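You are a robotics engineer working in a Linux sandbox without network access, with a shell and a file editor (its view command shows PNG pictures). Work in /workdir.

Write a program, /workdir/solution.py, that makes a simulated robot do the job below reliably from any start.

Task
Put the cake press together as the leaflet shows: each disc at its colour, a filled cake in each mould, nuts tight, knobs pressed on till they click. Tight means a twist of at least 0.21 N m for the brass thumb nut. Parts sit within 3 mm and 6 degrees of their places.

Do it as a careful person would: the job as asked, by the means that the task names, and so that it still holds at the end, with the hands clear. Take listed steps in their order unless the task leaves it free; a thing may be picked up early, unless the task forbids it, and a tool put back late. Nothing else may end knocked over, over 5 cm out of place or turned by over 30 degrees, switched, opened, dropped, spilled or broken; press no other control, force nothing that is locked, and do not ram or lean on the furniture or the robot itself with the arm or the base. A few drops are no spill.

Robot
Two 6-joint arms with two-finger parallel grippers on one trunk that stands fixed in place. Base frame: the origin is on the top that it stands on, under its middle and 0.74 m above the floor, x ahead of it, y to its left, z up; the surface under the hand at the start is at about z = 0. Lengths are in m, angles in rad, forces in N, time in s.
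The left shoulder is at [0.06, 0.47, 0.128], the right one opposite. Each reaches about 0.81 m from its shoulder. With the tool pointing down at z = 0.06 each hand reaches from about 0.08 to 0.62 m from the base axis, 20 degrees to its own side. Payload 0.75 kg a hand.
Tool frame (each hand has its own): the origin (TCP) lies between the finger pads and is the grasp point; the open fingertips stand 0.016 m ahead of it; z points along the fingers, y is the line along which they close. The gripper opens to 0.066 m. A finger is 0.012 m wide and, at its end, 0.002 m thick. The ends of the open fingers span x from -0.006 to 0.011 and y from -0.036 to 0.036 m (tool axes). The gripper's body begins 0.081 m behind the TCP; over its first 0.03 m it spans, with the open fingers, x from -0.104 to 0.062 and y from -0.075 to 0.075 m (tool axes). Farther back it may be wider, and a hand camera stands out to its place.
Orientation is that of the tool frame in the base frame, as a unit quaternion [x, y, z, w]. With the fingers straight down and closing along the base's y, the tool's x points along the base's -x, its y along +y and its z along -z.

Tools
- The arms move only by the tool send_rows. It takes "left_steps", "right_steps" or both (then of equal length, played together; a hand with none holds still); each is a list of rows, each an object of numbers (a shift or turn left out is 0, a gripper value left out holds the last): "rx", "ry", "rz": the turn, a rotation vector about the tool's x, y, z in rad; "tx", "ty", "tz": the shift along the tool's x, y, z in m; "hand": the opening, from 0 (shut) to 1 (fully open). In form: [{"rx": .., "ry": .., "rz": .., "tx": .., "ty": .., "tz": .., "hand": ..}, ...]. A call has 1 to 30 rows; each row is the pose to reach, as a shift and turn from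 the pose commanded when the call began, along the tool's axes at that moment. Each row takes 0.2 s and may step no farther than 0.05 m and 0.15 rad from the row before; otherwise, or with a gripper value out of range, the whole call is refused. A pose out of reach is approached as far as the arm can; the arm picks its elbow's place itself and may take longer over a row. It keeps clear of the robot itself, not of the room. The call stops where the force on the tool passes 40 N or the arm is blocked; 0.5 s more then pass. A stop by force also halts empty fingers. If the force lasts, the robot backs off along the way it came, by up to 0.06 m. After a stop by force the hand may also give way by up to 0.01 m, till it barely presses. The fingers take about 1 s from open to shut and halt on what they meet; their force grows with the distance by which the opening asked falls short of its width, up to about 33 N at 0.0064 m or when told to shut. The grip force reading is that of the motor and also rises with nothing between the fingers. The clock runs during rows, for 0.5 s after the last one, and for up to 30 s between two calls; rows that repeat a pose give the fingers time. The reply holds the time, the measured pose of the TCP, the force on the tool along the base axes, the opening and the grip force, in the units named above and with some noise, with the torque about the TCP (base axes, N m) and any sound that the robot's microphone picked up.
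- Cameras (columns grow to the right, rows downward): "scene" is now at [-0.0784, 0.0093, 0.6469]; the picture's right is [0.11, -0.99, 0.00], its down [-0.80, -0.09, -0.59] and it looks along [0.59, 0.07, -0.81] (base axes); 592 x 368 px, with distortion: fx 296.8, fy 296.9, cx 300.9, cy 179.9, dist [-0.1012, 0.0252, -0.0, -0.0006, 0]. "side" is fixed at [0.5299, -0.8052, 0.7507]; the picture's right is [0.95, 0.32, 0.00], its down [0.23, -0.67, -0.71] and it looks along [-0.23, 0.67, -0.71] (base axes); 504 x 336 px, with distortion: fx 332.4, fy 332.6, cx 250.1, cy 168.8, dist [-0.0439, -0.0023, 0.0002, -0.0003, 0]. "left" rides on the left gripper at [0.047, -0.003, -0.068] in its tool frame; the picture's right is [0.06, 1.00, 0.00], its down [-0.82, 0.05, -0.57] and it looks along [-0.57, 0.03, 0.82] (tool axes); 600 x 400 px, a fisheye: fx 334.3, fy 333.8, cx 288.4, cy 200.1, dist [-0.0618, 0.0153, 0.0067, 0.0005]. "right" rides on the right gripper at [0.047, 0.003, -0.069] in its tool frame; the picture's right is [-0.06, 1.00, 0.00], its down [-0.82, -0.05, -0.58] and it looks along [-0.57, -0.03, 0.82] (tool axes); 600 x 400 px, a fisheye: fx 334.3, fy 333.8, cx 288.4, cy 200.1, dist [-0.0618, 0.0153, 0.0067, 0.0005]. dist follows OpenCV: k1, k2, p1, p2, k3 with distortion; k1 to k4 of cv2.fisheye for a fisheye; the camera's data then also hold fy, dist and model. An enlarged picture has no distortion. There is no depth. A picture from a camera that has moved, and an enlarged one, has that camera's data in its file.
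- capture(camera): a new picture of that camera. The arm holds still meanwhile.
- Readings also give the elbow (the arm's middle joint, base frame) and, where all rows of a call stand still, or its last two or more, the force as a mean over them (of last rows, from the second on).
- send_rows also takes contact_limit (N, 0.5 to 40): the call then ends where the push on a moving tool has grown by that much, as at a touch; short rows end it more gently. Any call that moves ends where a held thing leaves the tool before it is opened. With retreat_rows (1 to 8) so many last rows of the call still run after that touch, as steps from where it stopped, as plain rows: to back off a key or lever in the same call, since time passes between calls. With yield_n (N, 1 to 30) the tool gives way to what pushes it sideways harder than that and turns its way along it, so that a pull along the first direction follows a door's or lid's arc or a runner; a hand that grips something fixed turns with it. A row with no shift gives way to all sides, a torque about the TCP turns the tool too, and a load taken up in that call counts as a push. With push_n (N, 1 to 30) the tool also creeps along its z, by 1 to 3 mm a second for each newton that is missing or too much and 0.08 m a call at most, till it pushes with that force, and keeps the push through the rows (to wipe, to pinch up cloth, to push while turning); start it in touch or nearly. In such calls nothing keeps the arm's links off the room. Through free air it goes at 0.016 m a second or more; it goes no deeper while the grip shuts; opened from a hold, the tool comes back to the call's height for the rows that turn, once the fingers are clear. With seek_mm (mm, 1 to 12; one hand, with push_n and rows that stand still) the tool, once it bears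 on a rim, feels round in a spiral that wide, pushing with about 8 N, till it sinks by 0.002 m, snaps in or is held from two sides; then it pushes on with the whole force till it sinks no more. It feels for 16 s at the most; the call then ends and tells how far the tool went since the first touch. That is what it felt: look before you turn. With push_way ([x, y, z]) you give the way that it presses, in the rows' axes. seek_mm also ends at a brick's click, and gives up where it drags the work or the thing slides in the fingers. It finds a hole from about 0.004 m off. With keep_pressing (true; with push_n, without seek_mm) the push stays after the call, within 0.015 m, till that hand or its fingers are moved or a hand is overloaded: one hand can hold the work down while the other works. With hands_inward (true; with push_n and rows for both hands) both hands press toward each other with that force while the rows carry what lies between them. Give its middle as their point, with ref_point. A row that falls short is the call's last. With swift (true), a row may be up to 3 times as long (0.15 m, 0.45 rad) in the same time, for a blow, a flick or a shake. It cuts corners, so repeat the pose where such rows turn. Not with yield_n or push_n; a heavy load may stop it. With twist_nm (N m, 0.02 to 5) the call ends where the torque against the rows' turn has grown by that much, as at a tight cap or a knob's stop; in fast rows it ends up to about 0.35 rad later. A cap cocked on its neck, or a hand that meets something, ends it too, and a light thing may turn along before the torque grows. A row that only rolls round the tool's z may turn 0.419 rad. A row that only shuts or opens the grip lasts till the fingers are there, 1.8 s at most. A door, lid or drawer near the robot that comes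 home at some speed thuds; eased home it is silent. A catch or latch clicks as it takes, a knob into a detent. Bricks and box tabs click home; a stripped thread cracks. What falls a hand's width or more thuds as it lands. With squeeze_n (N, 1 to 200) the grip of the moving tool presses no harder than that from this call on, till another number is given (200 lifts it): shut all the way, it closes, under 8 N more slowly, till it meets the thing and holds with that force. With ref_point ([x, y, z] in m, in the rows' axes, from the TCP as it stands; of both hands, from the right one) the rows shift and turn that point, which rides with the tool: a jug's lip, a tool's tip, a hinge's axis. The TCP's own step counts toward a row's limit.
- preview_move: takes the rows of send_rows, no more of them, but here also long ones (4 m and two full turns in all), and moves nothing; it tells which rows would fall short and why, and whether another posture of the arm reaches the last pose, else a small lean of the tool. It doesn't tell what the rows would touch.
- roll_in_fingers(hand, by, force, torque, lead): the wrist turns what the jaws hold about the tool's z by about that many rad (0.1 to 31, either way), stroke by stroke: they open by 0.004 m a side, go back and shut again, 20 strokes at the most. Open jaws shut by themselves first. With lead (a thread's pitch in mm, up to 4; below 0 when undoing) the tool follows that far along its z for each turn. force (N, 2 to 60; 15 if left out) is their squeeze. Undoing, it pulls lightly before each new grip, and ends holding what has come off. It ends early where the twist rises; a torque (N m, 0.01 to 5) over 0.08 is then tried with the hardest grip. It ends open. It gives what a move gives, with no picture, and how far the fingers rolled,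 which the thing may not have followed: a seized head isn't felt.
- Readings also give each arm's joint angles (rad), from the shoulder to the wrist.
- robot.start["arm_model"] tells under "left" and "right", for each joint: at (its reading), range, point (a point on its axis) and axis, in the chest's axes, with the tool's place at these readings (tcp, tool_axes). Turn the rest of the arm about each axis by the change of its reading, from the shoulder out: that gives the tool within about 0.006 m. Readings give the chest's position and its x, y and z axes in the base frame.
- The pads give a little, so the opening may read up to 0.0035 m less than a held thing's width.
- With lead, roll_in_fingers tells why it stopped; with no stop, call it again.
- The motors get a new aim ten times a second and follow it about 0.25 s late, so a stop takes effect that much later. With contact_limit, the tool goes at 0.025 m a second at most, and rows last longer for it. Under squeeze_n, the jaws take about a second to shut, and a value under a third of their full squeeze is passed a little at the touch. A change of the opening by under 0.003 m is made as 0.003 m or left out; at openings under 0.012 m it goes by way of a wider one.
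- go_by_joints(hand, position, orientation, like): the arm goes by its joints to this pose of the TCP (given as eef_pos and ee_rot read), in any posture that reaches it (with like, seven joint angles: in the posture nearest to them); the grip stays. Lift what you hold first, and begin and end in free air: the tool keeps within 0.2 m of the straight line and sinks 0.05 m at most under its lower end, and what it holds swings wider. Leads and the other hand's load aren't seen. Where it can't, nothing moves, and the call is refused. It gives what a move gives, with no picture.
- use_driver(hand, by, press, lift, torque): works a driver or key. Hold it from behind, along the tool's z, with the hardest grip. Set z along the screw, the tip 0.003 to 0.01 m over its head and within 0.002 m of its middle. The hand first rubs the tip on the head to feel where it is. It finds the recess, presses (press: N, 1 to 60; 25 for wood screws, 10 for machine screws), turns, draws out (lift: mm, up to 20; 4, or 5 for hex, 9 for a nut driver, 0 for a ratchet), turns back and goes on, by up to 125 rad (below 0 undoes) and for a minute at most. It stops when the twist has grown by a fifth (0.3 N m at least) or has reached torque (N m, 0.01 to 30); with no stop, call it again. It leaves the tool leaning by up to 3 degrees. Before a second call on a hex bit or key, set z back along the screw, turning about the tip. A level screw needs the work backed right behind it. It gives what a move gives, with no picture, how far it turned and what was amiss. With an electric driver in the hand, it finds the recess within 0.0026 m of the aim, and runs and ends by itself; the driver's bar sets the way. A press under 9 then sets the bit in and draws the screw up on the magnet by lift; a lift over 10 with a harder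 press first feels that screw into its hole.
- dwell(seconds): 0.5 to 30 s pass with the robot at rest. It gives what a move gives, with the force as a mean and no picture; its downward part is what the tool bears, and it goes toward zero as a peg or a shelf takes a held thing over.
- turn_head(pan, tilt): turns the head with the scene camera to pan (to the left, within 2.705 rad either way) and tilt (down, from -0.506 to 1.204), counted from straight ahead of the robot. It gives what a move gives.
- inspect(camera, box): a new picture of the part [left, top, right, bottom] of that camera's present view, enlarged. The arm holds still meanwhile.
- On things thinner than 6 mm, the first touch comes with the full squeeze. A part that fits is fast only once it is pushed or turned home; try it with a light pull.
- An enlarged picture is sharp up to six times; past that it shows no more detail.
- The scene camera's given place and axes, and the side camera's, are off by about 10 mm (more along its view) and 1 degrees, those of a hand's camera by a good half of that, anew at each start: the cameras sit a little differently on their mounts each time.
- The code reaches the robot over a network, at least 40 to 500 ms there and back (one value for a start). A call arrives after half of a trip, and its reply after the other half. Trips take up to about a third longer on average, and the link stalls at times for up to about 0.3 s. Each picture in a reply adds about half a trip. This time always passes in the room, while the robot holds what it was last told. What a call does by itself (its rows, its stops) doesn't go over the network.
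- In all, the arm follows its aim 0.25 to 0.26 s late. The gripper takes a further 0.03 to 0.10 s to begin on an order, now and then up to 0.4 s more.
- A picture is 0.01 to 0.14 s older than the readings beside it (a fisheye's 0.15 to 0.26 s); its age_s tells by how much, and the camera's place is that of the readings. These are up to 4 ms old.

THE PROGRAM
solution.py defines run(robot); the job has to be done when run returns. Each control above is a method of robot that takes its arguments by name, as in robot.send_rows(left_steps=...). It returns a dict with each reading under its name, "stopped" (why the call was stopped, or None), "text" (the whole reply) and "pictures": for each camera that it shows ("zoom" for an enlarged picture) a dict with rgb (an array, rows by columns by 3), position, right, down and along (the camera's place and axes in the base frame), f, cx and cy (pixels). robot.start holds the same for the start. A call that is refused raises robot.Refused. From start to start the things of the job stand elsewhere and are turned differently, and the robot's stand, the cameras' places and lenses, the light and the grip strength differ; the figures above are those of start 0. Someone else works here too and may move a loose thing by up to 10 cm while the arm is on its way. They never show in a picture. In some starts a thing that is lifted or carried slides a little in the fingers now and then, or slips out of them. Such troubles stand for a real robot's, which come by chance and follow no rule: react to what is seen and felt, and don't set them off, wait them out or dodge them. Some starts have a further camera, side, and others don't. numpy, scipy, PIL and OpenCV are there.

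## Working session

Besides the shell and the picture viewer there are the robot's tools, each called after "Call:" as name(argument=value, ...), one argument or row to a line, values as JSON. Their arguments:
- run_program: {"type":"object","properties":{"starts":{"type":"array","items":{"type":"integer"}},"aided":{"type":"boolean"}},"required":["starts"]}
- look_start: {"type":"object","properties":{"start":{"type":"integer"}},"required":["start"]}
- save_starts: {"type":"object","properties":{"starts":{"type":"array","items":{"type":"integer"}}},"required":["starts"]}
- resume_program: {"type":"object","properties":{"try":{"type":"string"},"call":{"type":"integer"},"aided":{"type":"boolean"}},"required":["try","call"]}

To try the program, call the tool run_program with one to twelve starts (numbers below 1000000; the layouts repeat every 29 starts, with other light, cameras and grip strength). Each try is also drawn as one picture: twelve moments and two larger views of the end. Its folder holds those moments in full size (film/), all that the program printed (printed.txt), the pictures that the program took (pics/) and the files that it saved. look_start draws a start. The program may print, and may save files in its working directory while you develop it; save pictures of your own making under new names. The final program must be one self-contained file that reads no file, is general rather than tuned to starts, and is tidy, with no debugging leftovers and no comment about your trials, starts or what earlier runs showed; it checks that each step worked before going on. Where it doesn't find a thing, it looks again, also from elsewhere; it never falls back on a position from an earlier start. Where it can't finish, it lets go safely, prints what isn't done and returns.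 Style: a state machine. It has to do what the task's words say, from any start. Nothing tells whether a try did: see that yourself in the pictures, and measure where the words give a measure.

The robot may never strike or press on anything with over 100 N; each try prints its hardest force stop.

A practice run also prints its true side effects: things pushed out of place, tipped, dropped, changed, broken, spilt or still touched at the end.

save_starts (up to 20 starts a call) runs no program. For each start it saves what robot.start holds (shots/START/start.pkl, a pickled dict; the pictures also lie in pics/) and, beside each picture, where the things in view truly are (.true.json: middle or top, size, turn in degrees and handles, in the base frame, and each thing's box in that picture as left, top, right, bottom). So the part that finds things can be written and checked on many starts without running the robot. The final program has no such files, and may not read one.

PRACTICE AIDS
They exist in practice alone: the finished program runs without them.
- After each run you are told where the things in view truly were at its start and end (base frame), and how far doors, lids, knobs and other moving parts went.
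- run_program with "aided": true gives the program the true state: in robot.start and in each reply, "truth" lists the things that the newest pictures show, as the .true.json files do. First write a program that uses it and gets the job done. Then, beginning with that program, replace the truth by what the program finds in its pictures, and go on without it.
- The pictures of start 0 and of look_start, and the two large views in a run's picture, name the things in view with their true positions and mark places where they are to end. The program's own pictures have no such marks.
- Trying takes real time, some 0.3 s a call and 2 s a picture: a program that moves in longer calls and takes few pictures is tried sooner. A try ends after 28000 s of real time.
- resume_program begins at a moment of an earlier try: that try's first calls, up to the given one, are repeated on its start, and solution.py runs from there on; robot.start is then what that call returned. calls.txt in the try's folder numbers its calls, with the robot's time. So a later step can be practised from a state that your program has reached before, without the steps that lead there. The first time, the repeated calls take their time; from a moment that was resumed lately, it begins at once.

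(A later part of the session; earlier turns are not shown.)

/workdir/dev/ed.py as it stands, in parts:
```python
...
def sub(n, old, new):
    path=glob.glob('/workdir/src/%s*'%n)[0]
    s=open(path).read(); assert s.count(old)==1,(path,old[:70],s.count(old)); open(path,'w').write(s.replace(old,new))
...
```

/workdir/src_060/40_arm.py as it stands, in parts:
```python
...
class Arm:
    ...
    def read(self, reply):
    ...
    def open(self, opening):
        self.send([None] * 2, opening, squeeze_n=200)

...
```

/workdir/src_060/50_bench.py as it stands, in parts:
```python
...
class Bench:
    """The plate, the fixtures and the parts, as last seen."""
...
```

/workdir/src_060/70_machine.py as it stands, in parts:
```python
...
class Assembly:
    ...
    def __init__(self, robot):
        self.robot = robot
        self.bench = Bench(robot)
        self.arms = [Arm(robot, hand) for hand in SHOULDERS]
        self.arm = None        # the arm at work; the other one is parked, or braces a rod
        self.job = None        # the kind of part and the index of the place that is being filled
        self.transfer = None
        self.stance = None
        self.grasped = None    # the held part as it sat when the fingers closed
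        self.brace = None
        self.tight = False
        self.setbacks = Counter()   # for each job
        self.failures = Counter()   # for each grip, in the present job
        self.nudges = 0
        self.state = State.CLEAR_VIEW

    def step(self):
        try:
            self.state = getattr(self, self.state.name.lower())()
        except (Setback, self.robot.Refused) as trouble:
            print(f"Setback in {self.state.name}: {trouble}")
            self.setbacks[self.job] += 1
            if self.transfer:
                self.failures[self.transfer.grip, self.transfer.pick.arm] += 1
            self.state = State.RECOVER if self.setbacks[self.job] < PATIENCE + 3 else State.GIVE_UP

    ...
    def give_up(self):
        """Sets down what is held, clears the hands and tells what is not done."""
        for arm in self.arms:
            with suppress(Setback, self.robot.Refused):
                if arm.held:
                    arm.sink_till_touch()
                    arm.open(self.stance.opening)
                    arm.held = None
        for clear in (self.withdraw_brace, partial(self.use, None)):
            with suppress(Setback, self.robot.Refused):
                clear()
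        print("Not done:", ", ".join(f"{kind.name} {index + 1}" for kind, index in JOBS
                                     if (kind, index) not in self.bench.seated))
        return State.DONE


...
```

```bash
cd /workdir; cat src/25_parts.py; cd dev; python show.py cake_in climb; cat cd2.py chk.py
```

```text
STATIONS = (82, 0, -82)
POSTS = (138, -138)
MARK_X = -43
SHOULDERS = {"left": (60, 470), "right": (60, -470)}


def plate_shape():
    shape = Shape().box((-55.9, 42.1), (-158.1, 158.1), (0, 15.8)).box((-13, 13), (-180, 180), (0, 9))
    for z in (1.4, 15.1):
        shape.rectangle((-55.3, 41.4), (-157.5, 157.5), z, spacing=3)
    for y in STATIONS:
        shape.rectangle((MARK_X - 8, MARK_X + 8.1), (y - 22, y + 22), 16.4)
        shape.cylinder(4.8, 16, 20, (0, y)).cylinder(3.15, 16, 22.3, (0, y), outlined=False)
        shape.circle(4.8, 20, (0, y)).circle(3.15, 22.3, (0, y))
    for y in POSTS:
        shape.cylinder(9, 16, 102.1, (0, y)).cylinder(3.8, 102.1, 124, (0, y))
        shape.circle(9, 16.3, (0, y)).circle(9, 102.1, (0, y)).circle(3, 125, (0, y))
    return shape


def bar_shape():
    shape = Shape().box((-16, 16), (-155, 155), (0, 12))
    for z in (0, 12):
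        shape.rectangle((-16, 16), (-155, 155), z, spacing=3)
    for y in STATIONS + POSTS:
        shape.circle(7.05 if y in STATIONS else 4.7, 12, (0, y))
    return shape


def cake_shape(radius, widest, squash=1.0):
    slope = np.arange(-90, 91, 10) * DEG
    shape = Shape(roughness=2).cylinder(24, 0, 26, outlined=False)
    return shape.turned(radius - 8 + 8 * np.cos(slope), widest + 13 * np.sin(slope), squash)


def knob_shape():
    shape = Shape(1.5, roughness=1.2).turned((10.3, 15.8, 15.8, 14, 8), (0, 10.8, 20, 25, 27))
    for radius, low, high in ((15.9, 10.8, 20), (14, 20, 25), (10.3, 0, 10.8)):
        shape.cylinder(radius, low, high, outlined=False)
    return shape.circle(3.5, 0).circle(10.3, 0).circle(14, 25)


def tray_shape():
    shape = Shape().box((-128, 128), (-55, 55), (0, 4))
    for side in (-1, 1):
        shape.box(sorted((side * 116, side * 128)), (-55, 55), (0, 12))
        shape.box((-128, 128), sorted((side * 44, side * 55)), (0, 12))
    return shape


def stand_shape():
    """The fixed parts of the robot: the feet of the arms and of the head's mast."""
    shape = Shape().cylinder(50, 0, 42, outlined=False).cylinder(31, 0, 107, outlined=False)
    shape.box((-34, 34), (-34, 34), (0, 62))
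    for x, y in SHOULDERS.values():
        inward = -np.sign(y)
        shape.cylinder(101, 0, 10, (x, y), outlined=False).cylinder(72, 0, 85, (x, y), outlined=False)
        shape.cylinder(60, 0, 165, (x, y), outlined=False).box((x - 200, x), (y - 55, y + 55), (0, 80))
        shape.line((x - 42, y + inward * 101.3, 0), (x + 42, y + inward * 101.3, 0))
        shape.line((x - 42, y + inward * 101.3, 0), (x - 88, y + inward * 55.3, 0))
        shape.line((x + 42, y + inward * 101.3, 0), (x + 101.3, y + inward * 42, 0))
        shape.line((x + 101.5, y - 42, 10), (x + 101.5, y + 42, 10))
    return shape


PLATE = plate_shape()
STAND = stand_shape()
MAST = Shape().box((-18, 18), (-18, 18), (0, 600))
MAST_POSE = pose(rotation([0, -18.8 * DEG, 0]), (-0.003, 0, 0.105))
TRAY = tray_shape()
TRAY_FLOOR = 0.004
LEAFLET = Shape().box((-3, 100), (-215, 215), (0, 300))
LEAFLET_LEAN = 33 * DEG
WALL = Shape().box((750, 900), (-900, 900), (0, 900))
TABLE = np.array([[-0.075, -0.64], [0.74, 0.64]])
WOOD = np.array([0.75, 0.60, 0.40])
PASTRY = np.array([0.97, 0.88, 0.57])


@dataclass(frozen=True, eq=False)
class Kind:
    """A kind of part: what it looks like, how it is held and where it goes (m)."""

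    name: str
    shape: Shape
    places: tuple   # along the plate, in mm
    ring: tuple     # radius and height of its clearest circle
    width: float    # between the fingers
    hold: float     # height of the fingertips over its underside
    seat: float     # height of its underside when in place
    entry: float    # height of its underside where it meets what it fits onto
    mass: float
    fall: float = 0.0    # how far over its seat it is when the fingers near what it goes into
    perch: float = 0.0   # how far over its seat it rests till it is screwed or pressed home
    halts: tuple = ()      # heights of its underside at which it may catch on the way down
    leeway: float = 1.0    # how far off centre it may stay, if nothing else keeps it in the middle
    squeeze: float = 200   # the hardest grip that it bears, in N
    rests: tuple = ()      # how it lies after a fall: its tilt in degrees, and how high its origin is then

    @property
    def height(self):
        return self.shape.bounds()[1][2]

    @property
    def middle(self):
        """The middle of its widest piece."""
        return UP * (np.mean(self.shape.cylinders[0][3:5]) if self.shape.cylinders else self.height / 2)

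    def resting_poses(self, spot, step):
        """Every way, to a step in degrees, in which it can rest with its middle over a spot."""
        poses = []
        for tilt, height in ((0, 0), *self.rests):
            for yaw in range(0, 360, step) if tilt % 180 else [0]:
                turn = rotation(yaw * DEG * UP) @ rotation([tilt * DEG, 0, 0])
                poses.append(pose(turn, spot + height * UP - turn @ self.middle * (1, 1, 0)))
        return poses


DISC = Kind("disc", Shape().cylinder(25.6, 1.2, 11.7).cylinder(23.8, 11.7, 14, outlined=False)
            .circle(5.5, 0).circle(25.6, 1.2).circle(25.6, 11.7).circle(23.8, 14),
            STATIONS, (0.0255, 0.012), width=0.0512, hold=0.004, seat=0.016, entry=0.0225, mass=0.03,
            rests=((90, 0.0256), (180, 0.014)))
MOULD = Kind("mould", Shape().cylinder(28.9, 0, 50, bore=26.55)
             .circle(28.9, 0).circle(26.55, 0).circle(28.9, 50).circle(26.55, 50),
             STATIONS, (0.028, 0.05), width=0.0578, hold=0.032, seat=0.016, entry=0.03, mass=0.08,
             halts=(0.023,), rests=((90, 0.029),))
CAKE = Kind("cake", cake_shape(24, 9),
            STATIONS, (0.026, 0.013), width=0.048, hold=0.0125, seat=0.03, entry=0.066, mass=0.04, fall=0.029,
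            leeway=0.0018, squeeze=6)
PLUNGER = Kind("plunger", Shape().cylinder(25.6, 0.5, 11.7).cylinder(5.95, 11.7, 101)
               .cylinder(3.85, 101, 110).cylinder(2, 110, 114, outlined=False)
               .circle(25.6, 0.5).circle(25.6, 11.7).circle(5.95, 11.7).circle(5.95, 101),
               STATIONS, (0.0256, 0.0117), width=0.0119, hold=0.06, seat=0.056, entry=0.066, mass=0.06,
               halts=(0.06,), leeway=0.0013, rests=((102, 0.0273),))
BAR = Kind("bar", bar_shape(),
           (0,), (0.007, 0.012), width=0.032, hold=0.003, seat=0.102, entry=0.17, mass=0.25,
           halts=(0.16, 0.151, 0.144))
NUT = Kind("nut", Shape(1.5).cylinder(14.3, 7.8, 18.1).cylinder(9, 0, 7.8)
           .circle(4.3, 0).circle(9, 0).circle(14.3, 7.8).circle(14.3, 18.1).circle(4.3, 18.1),
           POSTS, (0.0143, 0.018), width=0.029, hold=0.007, seat=0.114, entry=0.125, mass=0.04, perch=0.0075,
           rests=((47, 0.0058), (90, 0.0146), (180, 0.0181)))
KNOB = Kind("knob", knob_shape(),
            STATIONS, (0.0165, 0.018), width=0.032, hold=0.01, seat=0.157, entry=0.17, mass=0.02, perch=0.002,
            leeway=0.0018, rests=((90, 0.016), (180, 0.027)))
KINDS = (DISC, MOULD, CAKE, PLUNGER, BAR, NUT, KNOB)
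LOBED_NUT = (Shape(1.2).cylinder(13.6, 6, 18.1, outlined=False).cylinder(9, 0, 6).circle(4.3, 0).circle(9, 0)
             .lobes(14.1, 0.5, 12, 6).lobes(14.1, 0.5, 12, 18.1).circle(4.3, 18.1))
HELD_CAKE = cake_shape(24, 9, 0.89)
SUNK_CAKE = cake_shape(23.5, 12)   # as it looks at the bottom of a mould
MOULD_MOUTH = Shape().cylinder(60, 49, 50, bore=27, outlined=False)


@dataclass(eq=False)
class Thing:
    """A shape at a pose in the room."""

    shape: Shape
    frame: np.ndarray
    kind: Kind = None
    colour: np.ndarray = None
    match: float = 0.0   # the share of its outline that a picture bore out

    @property
    def place(self):
        return self.frame[:3, 3]

    @property
    def centre(self):
        return apply(self.frame, self.kind.middle)

    @property
    def axis(self):
        return self.frame[:3, 2]

    @property
    def tilt(self):
        return np.arccos(np.clip(self.frame[2, 2], -1, 1))

    @property
    def fallen(self):
        return self.frame[2, 2] < 0.8

    @property
    def on_side(self):
        return abs(self.frame[2, 2]) < 0.8

    def moved(self, motion):
        return replace(self, frame=motion @ self.frame)

    def distance(self, points):
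        return self.shape.distance(apply(inverse(self.frame), points))


def balls_in(xs, ys, zs, radius):
    """Balls (x, y, z, radius) that fill a box given in millimetres."""
    axes = [np.linspace(low + 0.7 * radius, high - 0.7 * radius, max(2, round((high - low) / radius / 1.5)))
            for low, high in (xs, ys, zs)]
    return np.array([(*centre, radius) for centre in itertools.product(*axes)]) * MM


def part_balls(part):
    """Balls that fill a part, in the frame that its pose is given in."""
    balls = [balls_in(*(box.T / MM), 6) for box in part.shape.boxes]
    for _, _, radius, low, high, _ in part.shape.cylinders:
        for z in np.linspace(low, high, int((high - low) / 0.012) + 2):
            rim = Shape(12).circle(radius / MM, z / MM).points
            balls.append(np.c_[rim, np.zeros(len(rim))])
    balls = np.vstack(balls)
    return np.c_[apply(part.frame, balls[:, :3]), balls[:, 3]]
# 35
def cake_in(mould, view):
    """The cake that lies in the mould, where the view shows it, or None if the mould is empty."""
    cake = Thing(SUNK_CAKE, upright(*mould.place[:2], CAKE.seat), CAKE)
    colour = colour_at(view, apply(cake.frame, Shape().circle(12, 24).points))
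    if colour.max() < 0.25 or hue_gap(colour, PASTRY) > 0.09:
        return None
    return measure(cake, view.unshaded(), (0.003, 0.003, 0, 0, 0, 0), [Thing(MOULD_MOUTH, mould.frame)],
                   trials=twists(x=span(0.004, 0.001), y=span(0.004, 0.001)))
# 60
def climb(arm, tool, height):
    """Joint angles that raise the tool to a height, drawing it in where the reach runs out."""
    postures = []
    for z in np.linspace(0, max(height - tool[2, 3], 0), 12):
        local = inverse(arm.base) @ shifted(tool, z * UP)
        wrist = apply(local, -HAND * UP)
        excess = length(wrist[:2]) - np.sqrt(max(REACH ** 2 - wrist[2] ** 2, 0.01))
        postures.append(joints_at(shifted(local, -max(excess, 0) * unit(wrist * (1, 1, 0)))))
    return np.array(postures)
"""cd2.py RUNS: cake offset (true) through the run"""
from harness import *
for d in sorted(sum([glob.glob('/workdir/runs/%s*'%a) for a in sys.argv[1:]],[])):
    run=d.split('/')[-1]; R=replies(run); A=ckpt(run,'END'); px=round(A.bench.plate.place[0]/.05)*.05; py=round((A.bench.plate.place[1]-.015)/.05)*.05+.015
    acc={}; 
    for f in sorted(glob.glob(d+'/ck/*ACCEPT*')):
        B=load(f)[0]; acc[B.job]=(int(os.path.basename(f)[:4]),B.nudges,B.transfer.part.place[:2]-B.transfer.goal[:2,3])
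    print(run,'plate err',f1((A.bench.plate.place[:2]-(px,py))*1e3),'yaw %.1f mrad'%(yaw_of(A.bench.plate.frame)*1e3))
    for i in range(3):
        if (CAKE,i) not in acc: continue
        c=np.array([px,py+STATIONS[i]*MM])
        def tr(n,name='cake'):
            for k in range(n,0,-1):
                T=[t for t in R[k][2].get('truth') or [] if name in t['name'] and length(t['centre'][:2]-c)<0.02]
                if T: return '%d,%d'%tuple(np.round((T[0]['centre'][:2]-c)*1e3))
        n,nu,m=acc[CAKE,i]
        print('  n%d seen %s true %s (mould %s) | plunger %s | bar %s | end %s (mould %s)'%(nu,f1(m*1e3),tr(n),tr(n,'mould'),*[tr(acc[j][0]) if j in acc else '-' for j in ((PLUNGER,i),(BAR,0))],tr(max(R)),tr(max(R),'mould')))
"""chk.py RUN: last known truth (offset mm / tilt) of each part, nut torques, clicks"""
from harness import *
for d in sorted(glob.glob('/workdir/runs/%s*'%sys.argv[1])):
    run=d.split('/')[-1]; R=replies(run); A=ckpt(run,'END'); px=round(A.bench.plate.place[0]/.05)*.05; py=round((A.bench.plate.place[1]-.015)/.05)*.05+.015
    out=[]
    for k in KINDS:
        o=[]
        for i in range(len(k.places)):
            c=np.array([px,py+k.places[i]*MM,k.seat+(0.028 if k is KNOB else k.height)/2]); got=None
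            for n in sorted(R,reverse=True):
                T=[t for t in R[n][2].get('truth') or [] if k.name in t['name'] and length(t['centre']-c)<0.02]
                if T: got=T[0]; break
            o.append('%.1f/%d'%(length(got['centre']-c)*1e3,got['tilt']) if got else '-')
        out.append(k.name+' '+','.join(o))
    tq=[]
    for f in sorted(glob.glob(d+'/ck/*TIGHTEN*')):
        n=int(os.path.basename(f)[:4]); h=load(f)[0].arm.hand; m=min(int(os.path.basename(g)[:4]) for g in glob.glob(d+'/ck/*') if int(os.path.basename(g)[:4])>n)
        tq.append('%d:%s'%(m-n,'/'.join('%.2f'%R[j][2][h+'_moment'][2] for j in range(m-2,m+1))))
    print(run[9:],' | '.join(out),'| Mz',' '.join(tq),'| heard',Counter(str(r[2].get('heard')) for r in R.values() if r[2].get('heard')).most_common(4))
```

```bash
cd /workdir; cat src/60_plan.py
```

```text
# ---------------------------------------------------------------------------
# Planning grasps and ways
# ---------------------------------------------------------------------------

DOWNWARD = np.diag([-1.0, 1.0, -1.0])
PAD = np.array([0.002, 0.0, 0.012])   # the middle of what the fingers grip with, in the tool's frame
TIP = 0.0158
TIP_MIDDLE = np.array([0.0033, 0.0, TIP])
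AMPLE = 0.016                         # more clearance than this is no better
HOVER = 0.025
EASY_REACH = 0.56                     # farther out the arm no longer keeps its height well
DETOUR = 4.0                          # what setting a part down on the way costs
LEANS = np.arange(-30, 41, 10) * DEG   # of the tool against a part's axis
ALL_LEANS = np.arange(-170, 181, 10) * DEG
BRACE_PAD = np.array([0.002, 0.0, 0.005])
BRACE_LEAN = 83 * DEG
BRACE_HEIGHT = 0.127                  # of the pads, with the fingers just over the bar


def finger_balls():
    """Balls on the skin of one finger, with y counted from the inner face of its tip."""
    heights = (-60, -48, -37, -15, 15)
    sides = ((-29, -27, -20.6, -12.8, -1.7), (27, 27, 18.7, 14.4, 8.3), (6, 6, 6, 4, 1), (28, 28, 26, 16, 1.5))
    balls = []
    for z in (15, 10, 4, -3, -10, -18, -27, -37, -48, -60):
        back, front, inner, outer = (np.interp(z, heights, side) for side in sides)
        for x in np.linspace(back, front, int((front - back) / 9) + 2):
            balls += [(x, y, z, 0.8) for y in np.linspace(inner, outer, int((outer - inner) / 12) + 2)]
    return np.array(balls) * MM


FINGER_BALLS = finger_balls()
RAIL = ((-32, 31), (-75, 75), (-102, -70))
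BRACKET = ((-102, -30), (-24, 24), (-140, -84))
BRACKET_END = ((-120, -90), (-24, 24), (-140, -98))
LENS = ((28, 62), (-15, 15), (-100, -65))
HAND_BALLS = np.vstack([balls_in(*RAIL, 12), balls_in(*BRACKET, 14), balls_in(*BRACKET_END, 14), balls_in(*LENS, 9),
                        np.array([(0, 0, z, 42) for z in (-130, -165, -200)]) * MM])
ARM_FOOT = Shape().cylinder(112, -128, -42)   # what the robot keeps its hand out of, from the shoulder
GRIPPER = (Shape().box(*RAIL).box(*BRACKET).box(*BRACKET_END).box(*LENS).cylinder(42, -240, -100)
           .box((-29, 27), (-45, 45), (-70, -37)).box((-21, 19), (-43, 43), (-37, -15))
           .box((-13, 15), (-33, 33), (-15, 0)).box((-7, 12), (-25, 25), (0, 16)))


def gripper_balls(opening):
    finger = FINGER_BALLS + (0, opening / 2, 0, 0)
    return np.vstack([finger, finger * (1, -1, 1, 1), HAND_BALLS])


def clearances(arm, postures, balls, obstacles, floor=0):
    """How far balls that ride on the tool, and the forearm, stay from the obstacles."""
    frames = arm.base @ joint_frames(postures)
    tools, elbows, wrists = frames[:, 6], frames[:, None, 2, :3, 3], frames[:, None, 4, :3, 3]
    forearms = wrists + np.linspace(0.1, 1, 8)[:, None] * (elbows - wrists)
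    centres = np.hstack([balls[:, :3] @ tools[:, :3, :3].transpose(0, 2, 1) + tools[:, None, :3, 3], forearms])
    radii = np.r_[balls[:, 3], np.full(8, 0.042)]
    heights = centres[..., 2] - radii - floor
    gaps = np.where((radii > 0.005) | (heights < MM), heights, 2 * AMPLE)
    middles = centres.mean(0)
    sweeps = length(centres - middles).max(0) + radii
    for thing in obstacles:
        near = thing.distance(middles) < sweeps + 2 * AMPLE
        if near.any():
            gaps[:, near] = np.minimum(gaps[:, near], thing.distance(centres[:, near]) - radii[near])
    return np.minimum(gaps.min(1), 2 * AMPLE)


def wrists_at(arm, tools):
    """Where the wrist is, from the shoulder, for poses of the tool."""
    return ((inverse(arm.base) @ tools) @ (0, 0, -HAND, 1))[..., :3]


def within_reach(arm, tools):
    """Which poses of the tool the arm can take."""
    wrists = wrists_at(arm, tools)
    joints, (low, high) = arm.joints_for(tools), arm.limits
    return (length(wrists) < REACH) & (length(wrists[..., :2]) > 0.1) & ((low < joints) & (joints < high)).all(-1)


@dataclass(frozen=True)
class Grip:
    """How a kind of part is held: at a lean against its axis, as usual or across its widest piece."""

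    kind: Kind
    lean: float = 0.0
    wide: bool = False

    @property
    def width(self):
        return 2 * self.kind.ring[0] if self.wide else self.kind.width

    @cached_property
    def tool(self):
        """The tool's pose in the frame of the part."""
        kind = self.kind
        pad, height = PAD * (kind is not NUT, 0, 1), kind.middle[2] if self.wide else kind.hold + TIP - PAD[2]
        if abs(self.lean) > np.pi / 2:
            height = min(height, kind.height - 0.008)
        across = upright(0, 0, height, np.pi / 2 * (kind is BAR))
        return across @ pose(rotation([0, -self.lean, 0]) @ DOWNWARD) @ pose(place=-pad)


def grips_on(part):
    grips = [Grip(part.kind, lean) for lean in (ALL_LEANS if part.fallen else LEANS)]
    if part.kind is PLUNGER:
        grips += [replace(grip, wide=True) for grip in grips[::2] if abs(grip.lean) > 60 * DEG]
    return grips


def lean_cost(lean):
    return abs(lean) * (1 + 2 * abs(lean))


@dataclass
class Stance:
    """A pose of the tool at a part, and the poses that lead away from it into free air."""

    arm: Arm
    way: np.ndarray
    opening: float
    cost: float

    @property
    def tool(self):
        return self.way[0]

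    @property
    def gate(self):
        return self.way[-1]


def upward(tool, rise):
    return [shifted(tool, z * UP) for z in (0, 0.012, 0.006 + rise / 2, rise)]


def best_stance(arm, ways, openings, obstacles):
    """Of the ways to a part, the one with the most room and the least strain on the arm, or None."""
    ways = np.array(ways)
    ways = ways[within_reach(arm, ways).all(1) & (ways[:, 0, 2, 2] < 0)]
    if not len(ways):
        return None
    postures = arm.joints_for(ways)
    stretch = np.maximum(length(wrists_at(arm, ways)).mean(1) - EASY_REACH, 0) / 0.015
    slant = np.arccos(np.minimum(-ways[:, 0, 2, 2], 1))
    strain = 0.25 * np.abs(postures[:, 0, 5]) + 0.5 * np.abs(postures[:, 0, 3]) + stretch ** 2 + 2.5 * lean_cost(slant)
    best = None
    for narrowing, opening in enumerate(np.minimum(openings, FULL_OPENING)):
        if best is None or best.cost > 2 * narrowing:
            joints, balls = postures.reshape(-1, 6), gripper_balls(opening)
            room = np.minimum(clearances(arm, joints - arm.geometry.zeros, balls, [Thing(ARM_FOOT, arm.base)], -1),
                              clearances(arm, joints, balls, obstacles)).reshape(len(ways), -1)
            costs = strain + 2 * narrowing + 12 * np.maximum(1 - room[:, 1:].min(1) / AMPLE, 0) ** 2
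            costs[room.min(1) < 0.001] = np.inf
            if costs.min() < (best.cost if best else np.inf):
                best = Stance(arm, ways[costs.argmin()], opening, costs.min())
    return best


def headings(kind):
    """The turns about a part's axis that leave it looking the same."""
    return [upright(0, 0, 0, angle * DEG) for angle in range(0, 360, 180 if kind is BAR else 10)]


def pick_stance(arm, part, grip, obstacles):
    kind = part.kind
    rise = max(kind.height - kind.hold, part.fallen * kind.width / 2) + HOVER
    ways = [upward(part.frame @ heading @ grip.tool, rise) for heading in headings(kind)]
    return best_stance(arm, ways, grip.width + np.array([0.014, 0.007]), obstacles)


def place_stance(arm, grip, goal, final, obstacles):
    """The stance that puts a part at the goal, as the arm holds it or else as that grip would."""
    kind, tool = grip.kind, inverse(arm.held.frame) if arm.held else grip.tool
    goal = shifted(goal, final * kind.fall * UP)
    rise = kind.entry + 0.012 - goal[2, 3] if final else HOVER
    ways = [upward(goal @ heading @ tool, rise) for heading in headings(kind)]
    return best_stance(arm, ways, grip.width + np.array([0.012, 0.007]), obstacles)


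def easiest_pick(arms, part, obstacles):
    """The best stance of either arm at a part, or None."""
    stances = [(pick_stance(arm, part, grip, obstacles), grip.lean) for grip in grips_on(part) for arm in arms]
    return min(stances, key=lambda pair: pair[0].cost + 10 * lean_cost(pair[1]) if pair[0] else np.inf)[0]


def brace_stance(arm, bench, index):
    """How the arm holds a plunger's rod from the front, with its fingertips just over the bar."""
    turn = rotation([0, -BRACE_LEAN, 0]) @ DOWNWARD
    way = [pose(turn, shift - turn @ BRACE_PAD) for shift in ((0, 0, 0), (-0.012, 0, 0.012), (-0.03, 0, 0.02))]
    ways = [bench.plate.frame @ upright(0, STATIONS[index] * MM, BRACE_HEIGHT, heading) @ way
            for heading in span(25 * DEG, 5 * DEG)]
    return best_stance(arm, ways, [0.03], bench.all_but(bench.seated[PLUNGER, index], bench.seated[BAR, 0]))


@dataclass
class Transfer:
    """One trip of a part in one hand: to its seat (final), or to a free spot for a new grip."""

    part: Thing
    grip: Grip
    pick: Stance
    goal: np.ndarray
    final: bool
    cost: float
    brace: Stance = None


def with_brace(things, brace):
    return things + [Thing(GRIPPER, brace.tool)] if brace else things


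def perched(part, seat):
    """Whether a nut or a knob rests on its stud or rod already."""
    return part.kind.perch > 0 and part.tilt < COCKED and length(part.place - seat[:3, 3]) < part.kind.perch + 0.005


def free_spots(bench, part, arms, reach, wanted, count):
    """Places on the table with the wanted room round them, and about within that reach of the arms."""
    spots = np.array(list(itertools.product(np.arange(0.04, 0.6, 0.01), span(0.52, 0.01), [0.005])))
    room = np.min([thing.distance(spots) for thing in bench.all_but(part)], 0)
    stretch = np.max([length(spots[:, :2] - arm.shoulder[:2, 3]) for arm in arms], 0)
    costs = np.where(room > 0.042, np.maximum(stretch, reach) - 2 * np.minimum(room, wanted), np.inf)
    chosen = []
    while len(chosen) < count and costs.min() < np.inf:
        chosen.append(spots[costs.argmin()] * (1, 1, 0))
        costs[length(spots - chosen[-1]) < 0.7 * wanted] = np.inf
    return chosen


def stopovers(arms, bench, part):
    """Poses in which the part can be set down for a new grip: for the other arm, or to turn it up step by step."""
    frames = [upright(*spot) for spot in free_spots(bench, part, arms, 0.54, 0.075, 6)]
    for arm in arms if part.fallen else ():
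        for spot in free_spots(bench, part, [arm], 0.33, 0.13, 2):
            frames += part.kind.resting_poses(spot, 60)
    return [frame for frame in frames if all(
        thing.distance(part_balls(replace(part, frame=frame))[:, :3]).min() > 0.008 for thing in bench.all_but(part))]


def resting_place(arms, bench, transfer):
    """Where the part of a transfer can best be put down again: where it was taken from, or at a free spot."""
    part = transfer.part

    def cost(frame):
        stance = place_stance(transfer.pick.arm, transfer.grip, frame, False, bench.things)
        return stance.cost + DETOUR * (frame is not part.frame) if stance else np.inf

    if part.kind in (CAKE, BAR):
        return part.frame
    frames = [part.frame] * (not bench.on_plate(part)) + stopovers(arms, bench, part)
    return min(frames, key=cost, default=part.frame)


def plan_transfer(arms, bench, parts, index, failures):
    """The first trip of the cheapest way for one of the parts to its seat, or None.

    failures counts how often each grip has gone wrong with each arm.
    """
    kind = parts[0].kind
    seat = bench.seat_of(kind, index)
    parts = [part for part in parts if length(part.place[:2] - seat[:2, 3]) < 0.03] or parts
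    braces = {arm: brace_stance(other, bench, index) for arm, other in (arms, arms[::-1]) if kind is KNOB}

    @cache
    def seating(grip, arm):
        if grip.lean not in LEANS or (kind is NUT and grip.lean) or (kind is KNOB and not braces[arm]):
            return None
        stance = place_stance(arm, grip, seat, True, with_brace(bench.things, braces.get(arm)))
        return stance and replace(stance, cost=stance.cost + 7 * (kind is not CAKE) * lean_cost(grip.lean))

    def first_trip(part, stops):
        frames, options = [part.frame, *stops, seat], list(itertools.product(grips_on(part), arms))
        stances = []
        for frame in frames:
            if frame is seat or (frame is part.frame and perched(part, seat)):
                stances.append([seating(*option) for option in options])
            else:
                stances.append([pick_stance(arm, replace(part, frame=frame), grip, bench.all_but(part))
                                for grip, arm in options])
            if not any(stances[0]):
                return None
        costs = np.array([[stance.cost + failures[grip, arm] + 3 * grip.wide if stance else np.inf
                           for stance, (grip, arm) in zip(row, options)] for row in stances])
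        trips = costs[:, None] + costs + DETOUR
        (cost, *_), (stop, *_) = dijkstra(trips.min(-1), indices=len(stops) + 1, return_predecessors=True)
        if cost == np.inf:
            return None
        choice = trips[0, stop].argmin()
        (grip, arm), final = options[choice], frames[stop] is seat
        return Transfer(part, grip, stances[0][choice], frames[stop], final, cost - DETOUR,
                        braces.get(arm) if final else None)

    def cheapest(transfers):
        return min(filter(None, transfers), key=lambda transfer: transfer.cost, default=None)

    best = cheapest(first_trip(part, []) for part in parts)
    if kind in (CAKE, BAR) or (best and best.cost < DETOUR + 0.5):
        return best
    return cheapest(first_trip(part, stopovers(arms, bench, part)) for part in parts)


def climb(arm, tool, height):
    """Joint angles that raise the tool to a height, drawing it in where the reach runs out."""
    postures = []
    for z in np.linspace(0, max(height - tool[2, 3], 0), 12):
        local = inverse(arm.base) @ shifted(tool, z * UP)
        wrist = apply(local, -HAND * UP)
        excess = length(wrist[:2]) - np.sqrt(max(REACH ** 2 - wrist[2] ** 2, 0.01))
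        postures.append(joints_at(shifted(local, -max(excess, 0) * unit(wrist * (1, 1, 0)))))
    return np.array(postures)


def plan_way(arm, goal, obstacles):
    """Three legs of joint angles that take the tool up, across and down to the goal, no higher than needed."""
    start = arm.tool
    balls = gripper_balls(arm.opening)
    if arm.held:
        balls = np.vstack([balls, part_balls(arm.held)])
    ways = []
    for height in np.arange(max(start[2, 3], goal[2, 3]), 0.4, 0.015):
        up, down = climb(arm, start, height), climb(arm, goal, height)[::-1]
        across = np.linspace(up[-1], down[0], int(np.abs(down[0] - up[-1]).max() / 0.02) + 2)
        room = clearances(arm, across, balls, obstacles)
        ends = clearances(arm, np.vstack([up, down]), balls, obstacles)
        ways.append((min(room.min(), ends.min() + AMPLE), (up, across, down)))
        if room.min() > 1.2 * AMPLE:
            break
    room, way = max(ways, key=lambda way: way[0])
    if room < 0.006:
        raise Setback(f"no clear way for the {arm.hand} arm")
    return way
```

```bash
cd /workdir/dev
python - <<'E'
from ed import *
sub('60','''    ways = []
    for height in np.arange(max(start[2, 3], goal[2, 3]), 0.4, 0.015):''','''    ways, lowest = [], max(start[2, 3], goal[2, 3])
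    for height in np.arange(lowest, max(lowest + MM, CEILING), 0.015):''')
sub('60','''HOVER = 0.025
''','''HOVER = 0.025
CEILING = 0.4                         # the tool climbs no higher on its ways
''')
sub('70','''        self.bench = Bench(robot)
''','''        self.troubles = (Setback, robot.Refused, ValueError)   # the last comes of a fit that breaks down
        self.bench = Bench(robot)
''')
sub('70','except (Setback, self.robot.Refused) as trouble:','except self.troubles as trouble:')
s=open('../src/70_machine.py').read(); s=s.replace('suppress(Setback, self.robot.Refused)','suppress(*self.troubles)'); open('../src/70_machine.py','w').write(s)
E
cat harness.py; python cd2.py 060; python chk.py 060
```

```text
"""Development wrapper: log.txt, overlays (ov/), checkpoints (ck/NCALL_STATE.pkl)."""
import sys; sys.path.insert(0,'/workdir/dev')
import lib,io,traceback
from lib import *
CONST={k:v for k,v in vars(lib).items() if isinstance(v,(Kind,Shape))}
CONST.update({k.name+'.shape':k.shape for k in KINDS})
LEVELS={}
class P(pickle.Pickler):
    def persistent_id(s,o):
        if isinstance(o,Spy): return 'robot'
        if isinstance(o,lib.State): return 'State.'+o.name
        if isinstance(o,np.ndarray) and o.ndim==3 and o.shape[0]>800 and o.min()<0:
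            f=LEVELS.get(id(o))
            if not f: f=LEVELS[id(o)]='/workdir/view/levels_%d.npy'%time.time_ns(); np.save(f,o.astype(np.float16))
            return f
        for k,v in CONST.items():
            if v is o: return k
class U(pickle.Unpickler):
    robot=None
    def persistent_load(s,k):
        if k.endswith('.npy'):
            if k not in LEVELS: LEVELS[k]=np.load(k).astype(np.float32); LEVELS[id(LEVELS[k])]=k
            return LEVELS[k]
        return s.robot if k=='robot' else lib.State[k[6:]] if k.startswith('State.') else CONST[k]
def save(o,f): P(open(f,'wb')).dump(o)
def load(f,robot=None): u=U(open(f,'rb')); u.robot=robot; return u.load()
LOGF=None
def log(*a):
    print(*a,file=LOGF or sys.stdout,flush=True)
def f1(v): return '['+' '.join('%.1f'%x for x in np.ravel(v))+']'
KNOWN=('stops so far','clock','left_','right_','chest','head pan','left joints','right joints')
class Spy:
    def __init__(s,robot,n=0): s.r=robot; s.n=n; s.start=robot.start; s.Refused=robot.Refused; s.clock=0; s.truth=None; s.replies=[]
    def __getattr__(s,name):
        def call(**kw):
            r=getattr(s.r,name)(**kw); s.n+=name!='preview_move'; s.clock=r.get('clock',s.clock); s.last=r
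            if r.get('truth') and r.get('pictures'): s.truth=r['truth']
            s.replies.append((s.n,name,kw,{k:v for k,v in r.items() if k!='pictures'}))
            if name not in('capture','inspect'):
                x=[l for l in r['text'].split('\n') if l.strip() and not l.startswith(KNOWN)]
                if x: log('    #%d %s:'%(s.n,name),' / '.join(x)[:600])
            return r
        return call
_reg=lib.register; NOV=[0]
def register(things,view,pivot,spread,others=(),trials=None,blur=2.0,tries=1):
    r=_reg(things,view,pivot,spread,others,trials,blur,tries)
    if view.size[0]<1000 and LOGF and not QUIET[0] and sys._getframe(1).f_code.co_name!='best_rest':
        NOV[0]+=1; t=things[0]; name=t.kind.name if t.kind else 'plate' if len(things)==1 else 'all'
        log('    ov%d %s %s m=%.2f'%(NOV[0],sys._getframe(2 if sys._getframe(1).f_code.co_name=='measure' else 1).f_code.co_name,name,r[1]),f1(difference(inverse(pivot)@r[0]@pivot,np.eye(4))*1000))
        cv2.imwrite('ov/%d.jpg'%NOV[0],overlay(things,view,r[0],others))
        v=object.__new__(View); v.__dict__.update(view.__dict__,_directions={},rgb=view.rgb.astype(np.float16))
        save((things,v,pivot,spread,others,trials,blur,tries),'ov/%d.pkl'%NOV[0])
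    return r
QUIET=[False]
def loadov(f):
    a=list(load(f)); a[1].rgb=a[1].rgb.astype(np.float32); return a
def overlay(things,view,motion,others,sc=1):
    mv=[t.moved(motion) for t in things]; oth=[o for o in others if o not in things]
    e=np.vstack([visible_edges(t,view,mv+oth) for t in mv])
    return draw(view,[Outline(view,e[:,:3],e[:,3:],lambda x:inverse(view.camera))],0,sc)
lib.register=register
def begin(robot,ck=None):
    global LOGF
    LOGF=open('log.txt','w'); os.makedirs('ov',exist_ok=True); os.makedirs('ck',exist_ok=True)
    if ck:
        spy=Spy(robot,int(os.path.basename(ck).split('_')[0])); A,spy.start=load(ck,spy)
        upgrade(A)
        for k,v in dict(failures=Counter(),nudges=0,tight=False).items(): A.__dict__.setdefault(k,v)
    else: spy=Spy(robot); A=Assembly(spy)
    return A,spy
def go(A,spy,until=lambda A:False):
    try:
        while A.state is not State.DONE and not until(A):
            st=A.state; slim={'pictures':{'scene':spy.start['pictures']['scene']}}
            save((A,slim),'ck/%04d_%s.pkl'%(spy.n,st.name)); t=time.process_time(); n=spy.n
            so=sys.stdout; sys.stdout=buf=io.StringIO()
            try: A.step()
            finally: sys.stdout=so
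            if buf.getvalue(): print(buf.getvalue(),end=''); log('!!',buf.getvalue().strip())
            x=''
            if st is State.CHOOSE and A.state is State.APPROACH:
                T=A.transfer; x='%s %d %s %s from %s lean %.0f cost %.1f'%(A.job[0].name,A.job[1],T.pick.arm.hand,'final' if T.final else 'to '+f1(T.goal[:2,3]*1000),f1(T.part.place*1000),180-lean_of(T.pick.tool)/DEG,T.cost)
            elif A.arm and A.arm.held: x='w=%.1f part-goal %s'%(A.arm.opening*1000,f1(((A.arm.tool@A.arm.held.frame)[:3,3]-A.transfer.goal[:3,3])*1000))
            elif st in(State.VERIFY,State.VERIFY_CAKE): x='part-goal %s tilt %.1f'%(f1((A.transfer.part.place-A.transfer.goal[:3,3])*1000),lean_of(A.transfer.part.frame)/DEG)+' '+truth_near(spy,A.job[0].name,A.transfer.goal[:3,3]+A.job[0].height/2*UP)
            log('%s%s #%d t=%.0f cpu=%.1f'%('' if st is State.CHOOSE else '  ',st.name,n,spy.clock,time.process_time()-t),x)
        save((A,{'pictures':{'scene':spy.start['pictures']['scene']}}),'ck/%04d_END.pkl'%spy.n)
    except Exception: log(traceback.format_exc()); print(traceback.format_exc()[-600:])
    pickle.dump(spy.replies,open('replies.pkl','wb'))
def rundir(n): return sorted(glob.glob('/workdir/runs/%s*'%n.rstrip('/')))[0]
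def picture(run,n):
    f=[f for f in glob.glob(rundir(run)+'/pics/%03d_*.json'%n) if 'true' not in f][0]
    d=json.load(open(f)); d['rgb']=cv2.imread(f[:-4]+'png')[...,::-1]; return d
def replies(run): return {n:(name,kw,r) for n,name,kw,r in pickle.load(open(rundir(run)+'/replies.pkl','rb'))}
class Replay:
    """Feeds the zoom pictures of a run, from call n on."""
    def __init__(s,run,n=0):
        s.run=run; s.ns=sorted(int(os.path.basename(f).split('_')[0]) for f in glob.glob(rundir(run)+'/pics/*zoom*.png')); s.ns=[k for k in s.ns if k>n]
        s.start={'pictures':{'scene':dict(json.load(open('/workdir/start0/pics/000_scene.json')),rgb=np.zeros((368,592,3)))}}
    def inspect(s,**kw): return {'pictures':{'zoom':picture(s.run,s.ns.pop(0))}}
def showplan(plan,things,out='/workdir/view/a.png',sc=1):
    im=overlay(things,plan,np.eye(4),[]); cv2.imwrite(out,cv2.resize(im,None,fx=sc,fy=sc,interpolation=cv2.INTER_AREA))
def truth_near(spy,name,near):
    T=spy.truth['things'] if isinstance(spy.truth,dict) else spy.truth or []
    c=sorted([t for t in T if name in t['name']],key=lambda t:length(np.array(t['centre'])-near))
    return 'TRUE %s tilt %s'%(f1((np.array(c[0]['centre'])-near)*1000),c[0]['tilt']) if c else ''
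def upgrade(A):
    if A.transfer: A.transfer.__dict__.setdefault('grip',Grip(A.transfer.part.kind,getattr(A.transfer,'lean',0.0)))
    for a in A.arms: a.__dict__.setdefault('clicked',False)
    A.bench.__dict__.setdefault('first_levels',None); A.bench.__dict__.setdefault('ghosts',[])
    if not any(t.shape is MAST for t in A.bench.furniture): A.bench.furniture.append(Thing(MAST,MAST_POSE))
    return A
def ckpt(run,pat): return upgrade(load(sorted(glob.glob('/workdir/runs/%s/ck/*%s*'%(run,pat)))[0])[0])
def at_job(run,job):
    for f in sorted(glob.glob('/workdir/runs/%s/ck/*CHOOSE*'%run)):
        A=load(f)[0]
        if len(A.bench.seated)==JOBS.index(job): return upgrade(A)
def pic_of_call(run,call):
    R=replies(run); ns=sorted({int(os.path.basename(f).split('_')[0]) for f in glob.glob(rundir(run)+'/pics/*.png')}-{0})
    calls=[n for n in sorted(R) if R[n][0] in('capture','inspect')]; assert len(ns)==len(calls),(len(ns),len(calls))
    return picture(run,ns[calls.index(call)])
060_start10 plate err [-0.6 -0.2] yaw -0.1 mrad
  n1 seen [0.2 0.9] true -1,2 (mould 1,0) | plunger -1,2 | bar -1,2 | end 0,1 (mould 0,0)
  n1 seen [1.1 -1.3] true 2,-1 (mould 0,0) | plunger 2,0 | bar 2,-1 | end 2,0 (mould 0,1)
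  n1 seen [-0.1 -0.3] true 0,0 (mould 1,-2) | plunger 0,1 | bar 0,1 | end 1,1 (mould 0,1)
060_start12 plate err [-0.6 -0.1] yaw -0.5 mrad
  n1 seen [1.0 -0.8] true 1,0 (mould -1,0) | plunger 1,0 | bar 1,0 | end 2,-1 (mould 0,-2)
  n1 seen [0.2 1.2] true 0,1 (mould -1,0) | plunger 0,1 | bar 0,1 | end 1,0 (mould 0,-1)
  n2 seen [-0.0 1.6] true 0,1 (mould 0,-1) | plunger 0,1 | bar 0,1 | end 1,1 (mould 1,0)
060_start13 plate err [-0.6 0.0] yaw 0.2 mrad
  n1 seen [1.1 0.8] true 0,1 (mould 1,0) | plunger 0,2 | bar 0,2 | end 0,2 (mould 0,1)
  n1 seen [1.2 1.0] true 1,0 (mould 0,-1) | plunger 1,0 | bar 1,0 | end 1,0 (mould 0,-1)
  n1 seen [-0.1 -0.1] true -1,0 (mould 1,-1) | plunger -1,0 | bar -1,0 | end -1,1 (mould 1,1)
060_start5 plate err [-0.6 0.2] yaw 0.4 mrad
  n1 seen [1.1 -1.3] true 1,0 (mould -1,0) | plunger 1,0 | bar 1,0 | end 1,1 (mould 0,0)
  n1 seen [-1.1 0.5] true -1,0 (mould 0,-2) | plunger -1,0 | bar -1,0 | end -1,0 (mould 0,0)
  n0 seen [0.5 0.0] true 0,0 (mould 0,-1) | plunger 0,0 | bar 0,0 | end 1,0 (mould 1,0)
060_start6 plate err [-0.6 0.1] yaw 0.6 mrad
  n1 seen [-0.5 0.5] true -1,1 (mould 1,1) | plunger -1,1 | bar -1,1 | end 0,1 (mould 0,0)
  n2 seen [-0.5 1.6] true 0,1 (mould 0,-1) | plunger 1,2 | bar 1,2 | end 1,2 (mould 1,0)
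  n1 seen [0.6 -1.3] true 0,-1 (mould 0,0) | plunger 0,-2 | bar 0,-2 | end 0,-1 (mould 1,0)
060_start7 plate err [-0.5 0.1] yaw -0.1 mrad
  n0 seen [-0.3 0.5] true 0,1 (mould -1,0) | plunger 0,2 | bar 0,2 | end 0,2 (mould 0,0)
  n1 seen [-0.7 0.8] true -1,0 (mould 0,-2) | plunger -1,0 | bar -1,0 | end 0,0 (mould 0,-2)
  n3 seen [0.6 0.8] true 1,0 (mould 0,0) | plunger 2,0 | bar 2,0 | end 2,0 (mould 0,1)
060_start8 plate err [-0.5 0.2] yaw 0.8 mrad
  n1 seen [0.8 0.7] true 0,0 (mould 0,2) | plunger 0,0 | bar 0,0 | end 1,-1 (mould 0,-1)
  n1 seen [-0.3 -1.1] true 0,-1 (mould 0,0) | plunger 0,-1 | bar 0,-1 | end 1,-1 (mould 0,0)
  n1 seen [0.8 -0.2] true 0,-1 (mould 0,0) | plunger -1,-2 | bar -1,-2 | end 1,-2 (mould 0,0)
060_start9 plate err [-0.6 -0.1] yaw 0.2 mrad
  n1 seen [0.5 -0.2] true 1,0 (mould -1,0) | plunger 1,0 | bar 1,0 | end 1,0 (mould -1,0)
  n1 seen [0.1 0.1] true -1,0 (mould 1,-1) | plunger -1,0 | bar -1,0 | end -1,0 (mould 1,-1)
  n1 seen [-0.1 0.2] true 0,-1 (mould 0,1) | plunger 0,-1 | bar 0,-1 | end 0,-1 (mould 0,0)
10 disc 1.0/0,1.0/0,1.0/0 | mould 0.0/0,1.0/0,1.0/0 | cake 1.0/0,2.0/0,1.4/0 | plunger 1.0/0,1.0/0,1.4/0 | bar 1.0/0 | nut -,- | knob 1.0/0,1.0/0,1.4/0 | Mz 22:0.33/0.32/0.37 18:0.34/0.33/0.35 | heard [('snap', 3)]
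12 disc 1.0/0,1.0/0,1.0/0 | mould 2.0/0,1.0/0,1.0/0 | cake 2.2/0,1.0/0,1.4/0 | plunger 1.0/0,1.0/0,2.0/0 | bar 1.0/0 | nut -,- | knob 1.0/0,1.0/0,2.0/0 | Mz 14:0.27/0.36/0.43 14:0.35/0.30/0.34 | heard [('snap', 3)]
13 disc 1.0/0,1.0/0,1.0/0 | mould 1.0/0,1.0/0,1.4/0 | cake 2.0/0,1.0/0,1.4/0 | plunger 0.0/0,0.0/0,2.2/0 | bar 1.0/0 | nut -,- | knob 0.0/0,0.0/0,2.2/0 | Mz 26:0.28/0.35/0.36 15:0.27/0.37/0.42 | heard [('snap', 3)]
5 disc 1.0/0,1.0/0,1.0/0 | mould 0.0/0,0.0/0,1.0/0 | cake 1.4/0,1.0/0,1.0/0 | plunger 1.4/0,1.0/0,1.0/0 | bar 1.0/0 | nut -,- | knob 1.4/0,1.0/0,1.0/0 | Mz 9:0.26/0.34/0.40 20:0.31/0.35/0.37 | heard [('snap', 3)]
6 disc 1.4/0,1.0/0,1.4/0 | mould 0.0/0,1.0/0,1.0/0 | cake 1.0/0,2.2/0,1.0/0 | plunger 1.4/0,1.4/0,2.2/0 | bar 0.0/0 | nut -,- | knob 1.4/0,1.0/0,2.2/0 | Mz 27:0.32/0.37/0.39 17:0.26/0.38/0.44 | heard [('snap', 3)]
7 disc 1.0/0,1.0/0,1.0/0 | mould 0.0/0,2.0/0,1.0/0 | cake 2.0/0,0.0/0,2.0/0 | plunger 0.0/0,0.0/0,0.0/0 | bar 1.4/0 | nut -,- | knob 0.0/0,0.0/0,0.0/0 | Mz 12:0.31/0.34/0.41 9:0.23/0.39/0.39 | heard [('snap', 3)]
8 disc 1.0/0,1.0/0,1.0/0 | mould 1.0/0,0.0/0,0.0/0 | cake 1.4/0,1.4/0,2.2/0 | plunger 1.0/0,0.0/0,1.4/0 | bar 1.0/0 | nut -,- | knob 1.0/0,0.0/0,1.4/0 | Mz 16:0.31/0.33/0.39 18:0.31/0.38/0.46 | heard [('snap', 3)]
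9 disc 1.0/0,1.0/0,1.0/0 | mould 1.0/0,1.4/0,0.0/0 | cake 1.0/0,1.0/0,1.0/0 | plunger 1.0/0,1.0/0,1.4/0 | bar 0.0/0 | nut -,- | knob 1.0/0,1.0/0,1.4/0 | Mz 16:0.32/0.38/0.40 32:0.31/0.34/0.36 | heard [('snap', 3)]
```

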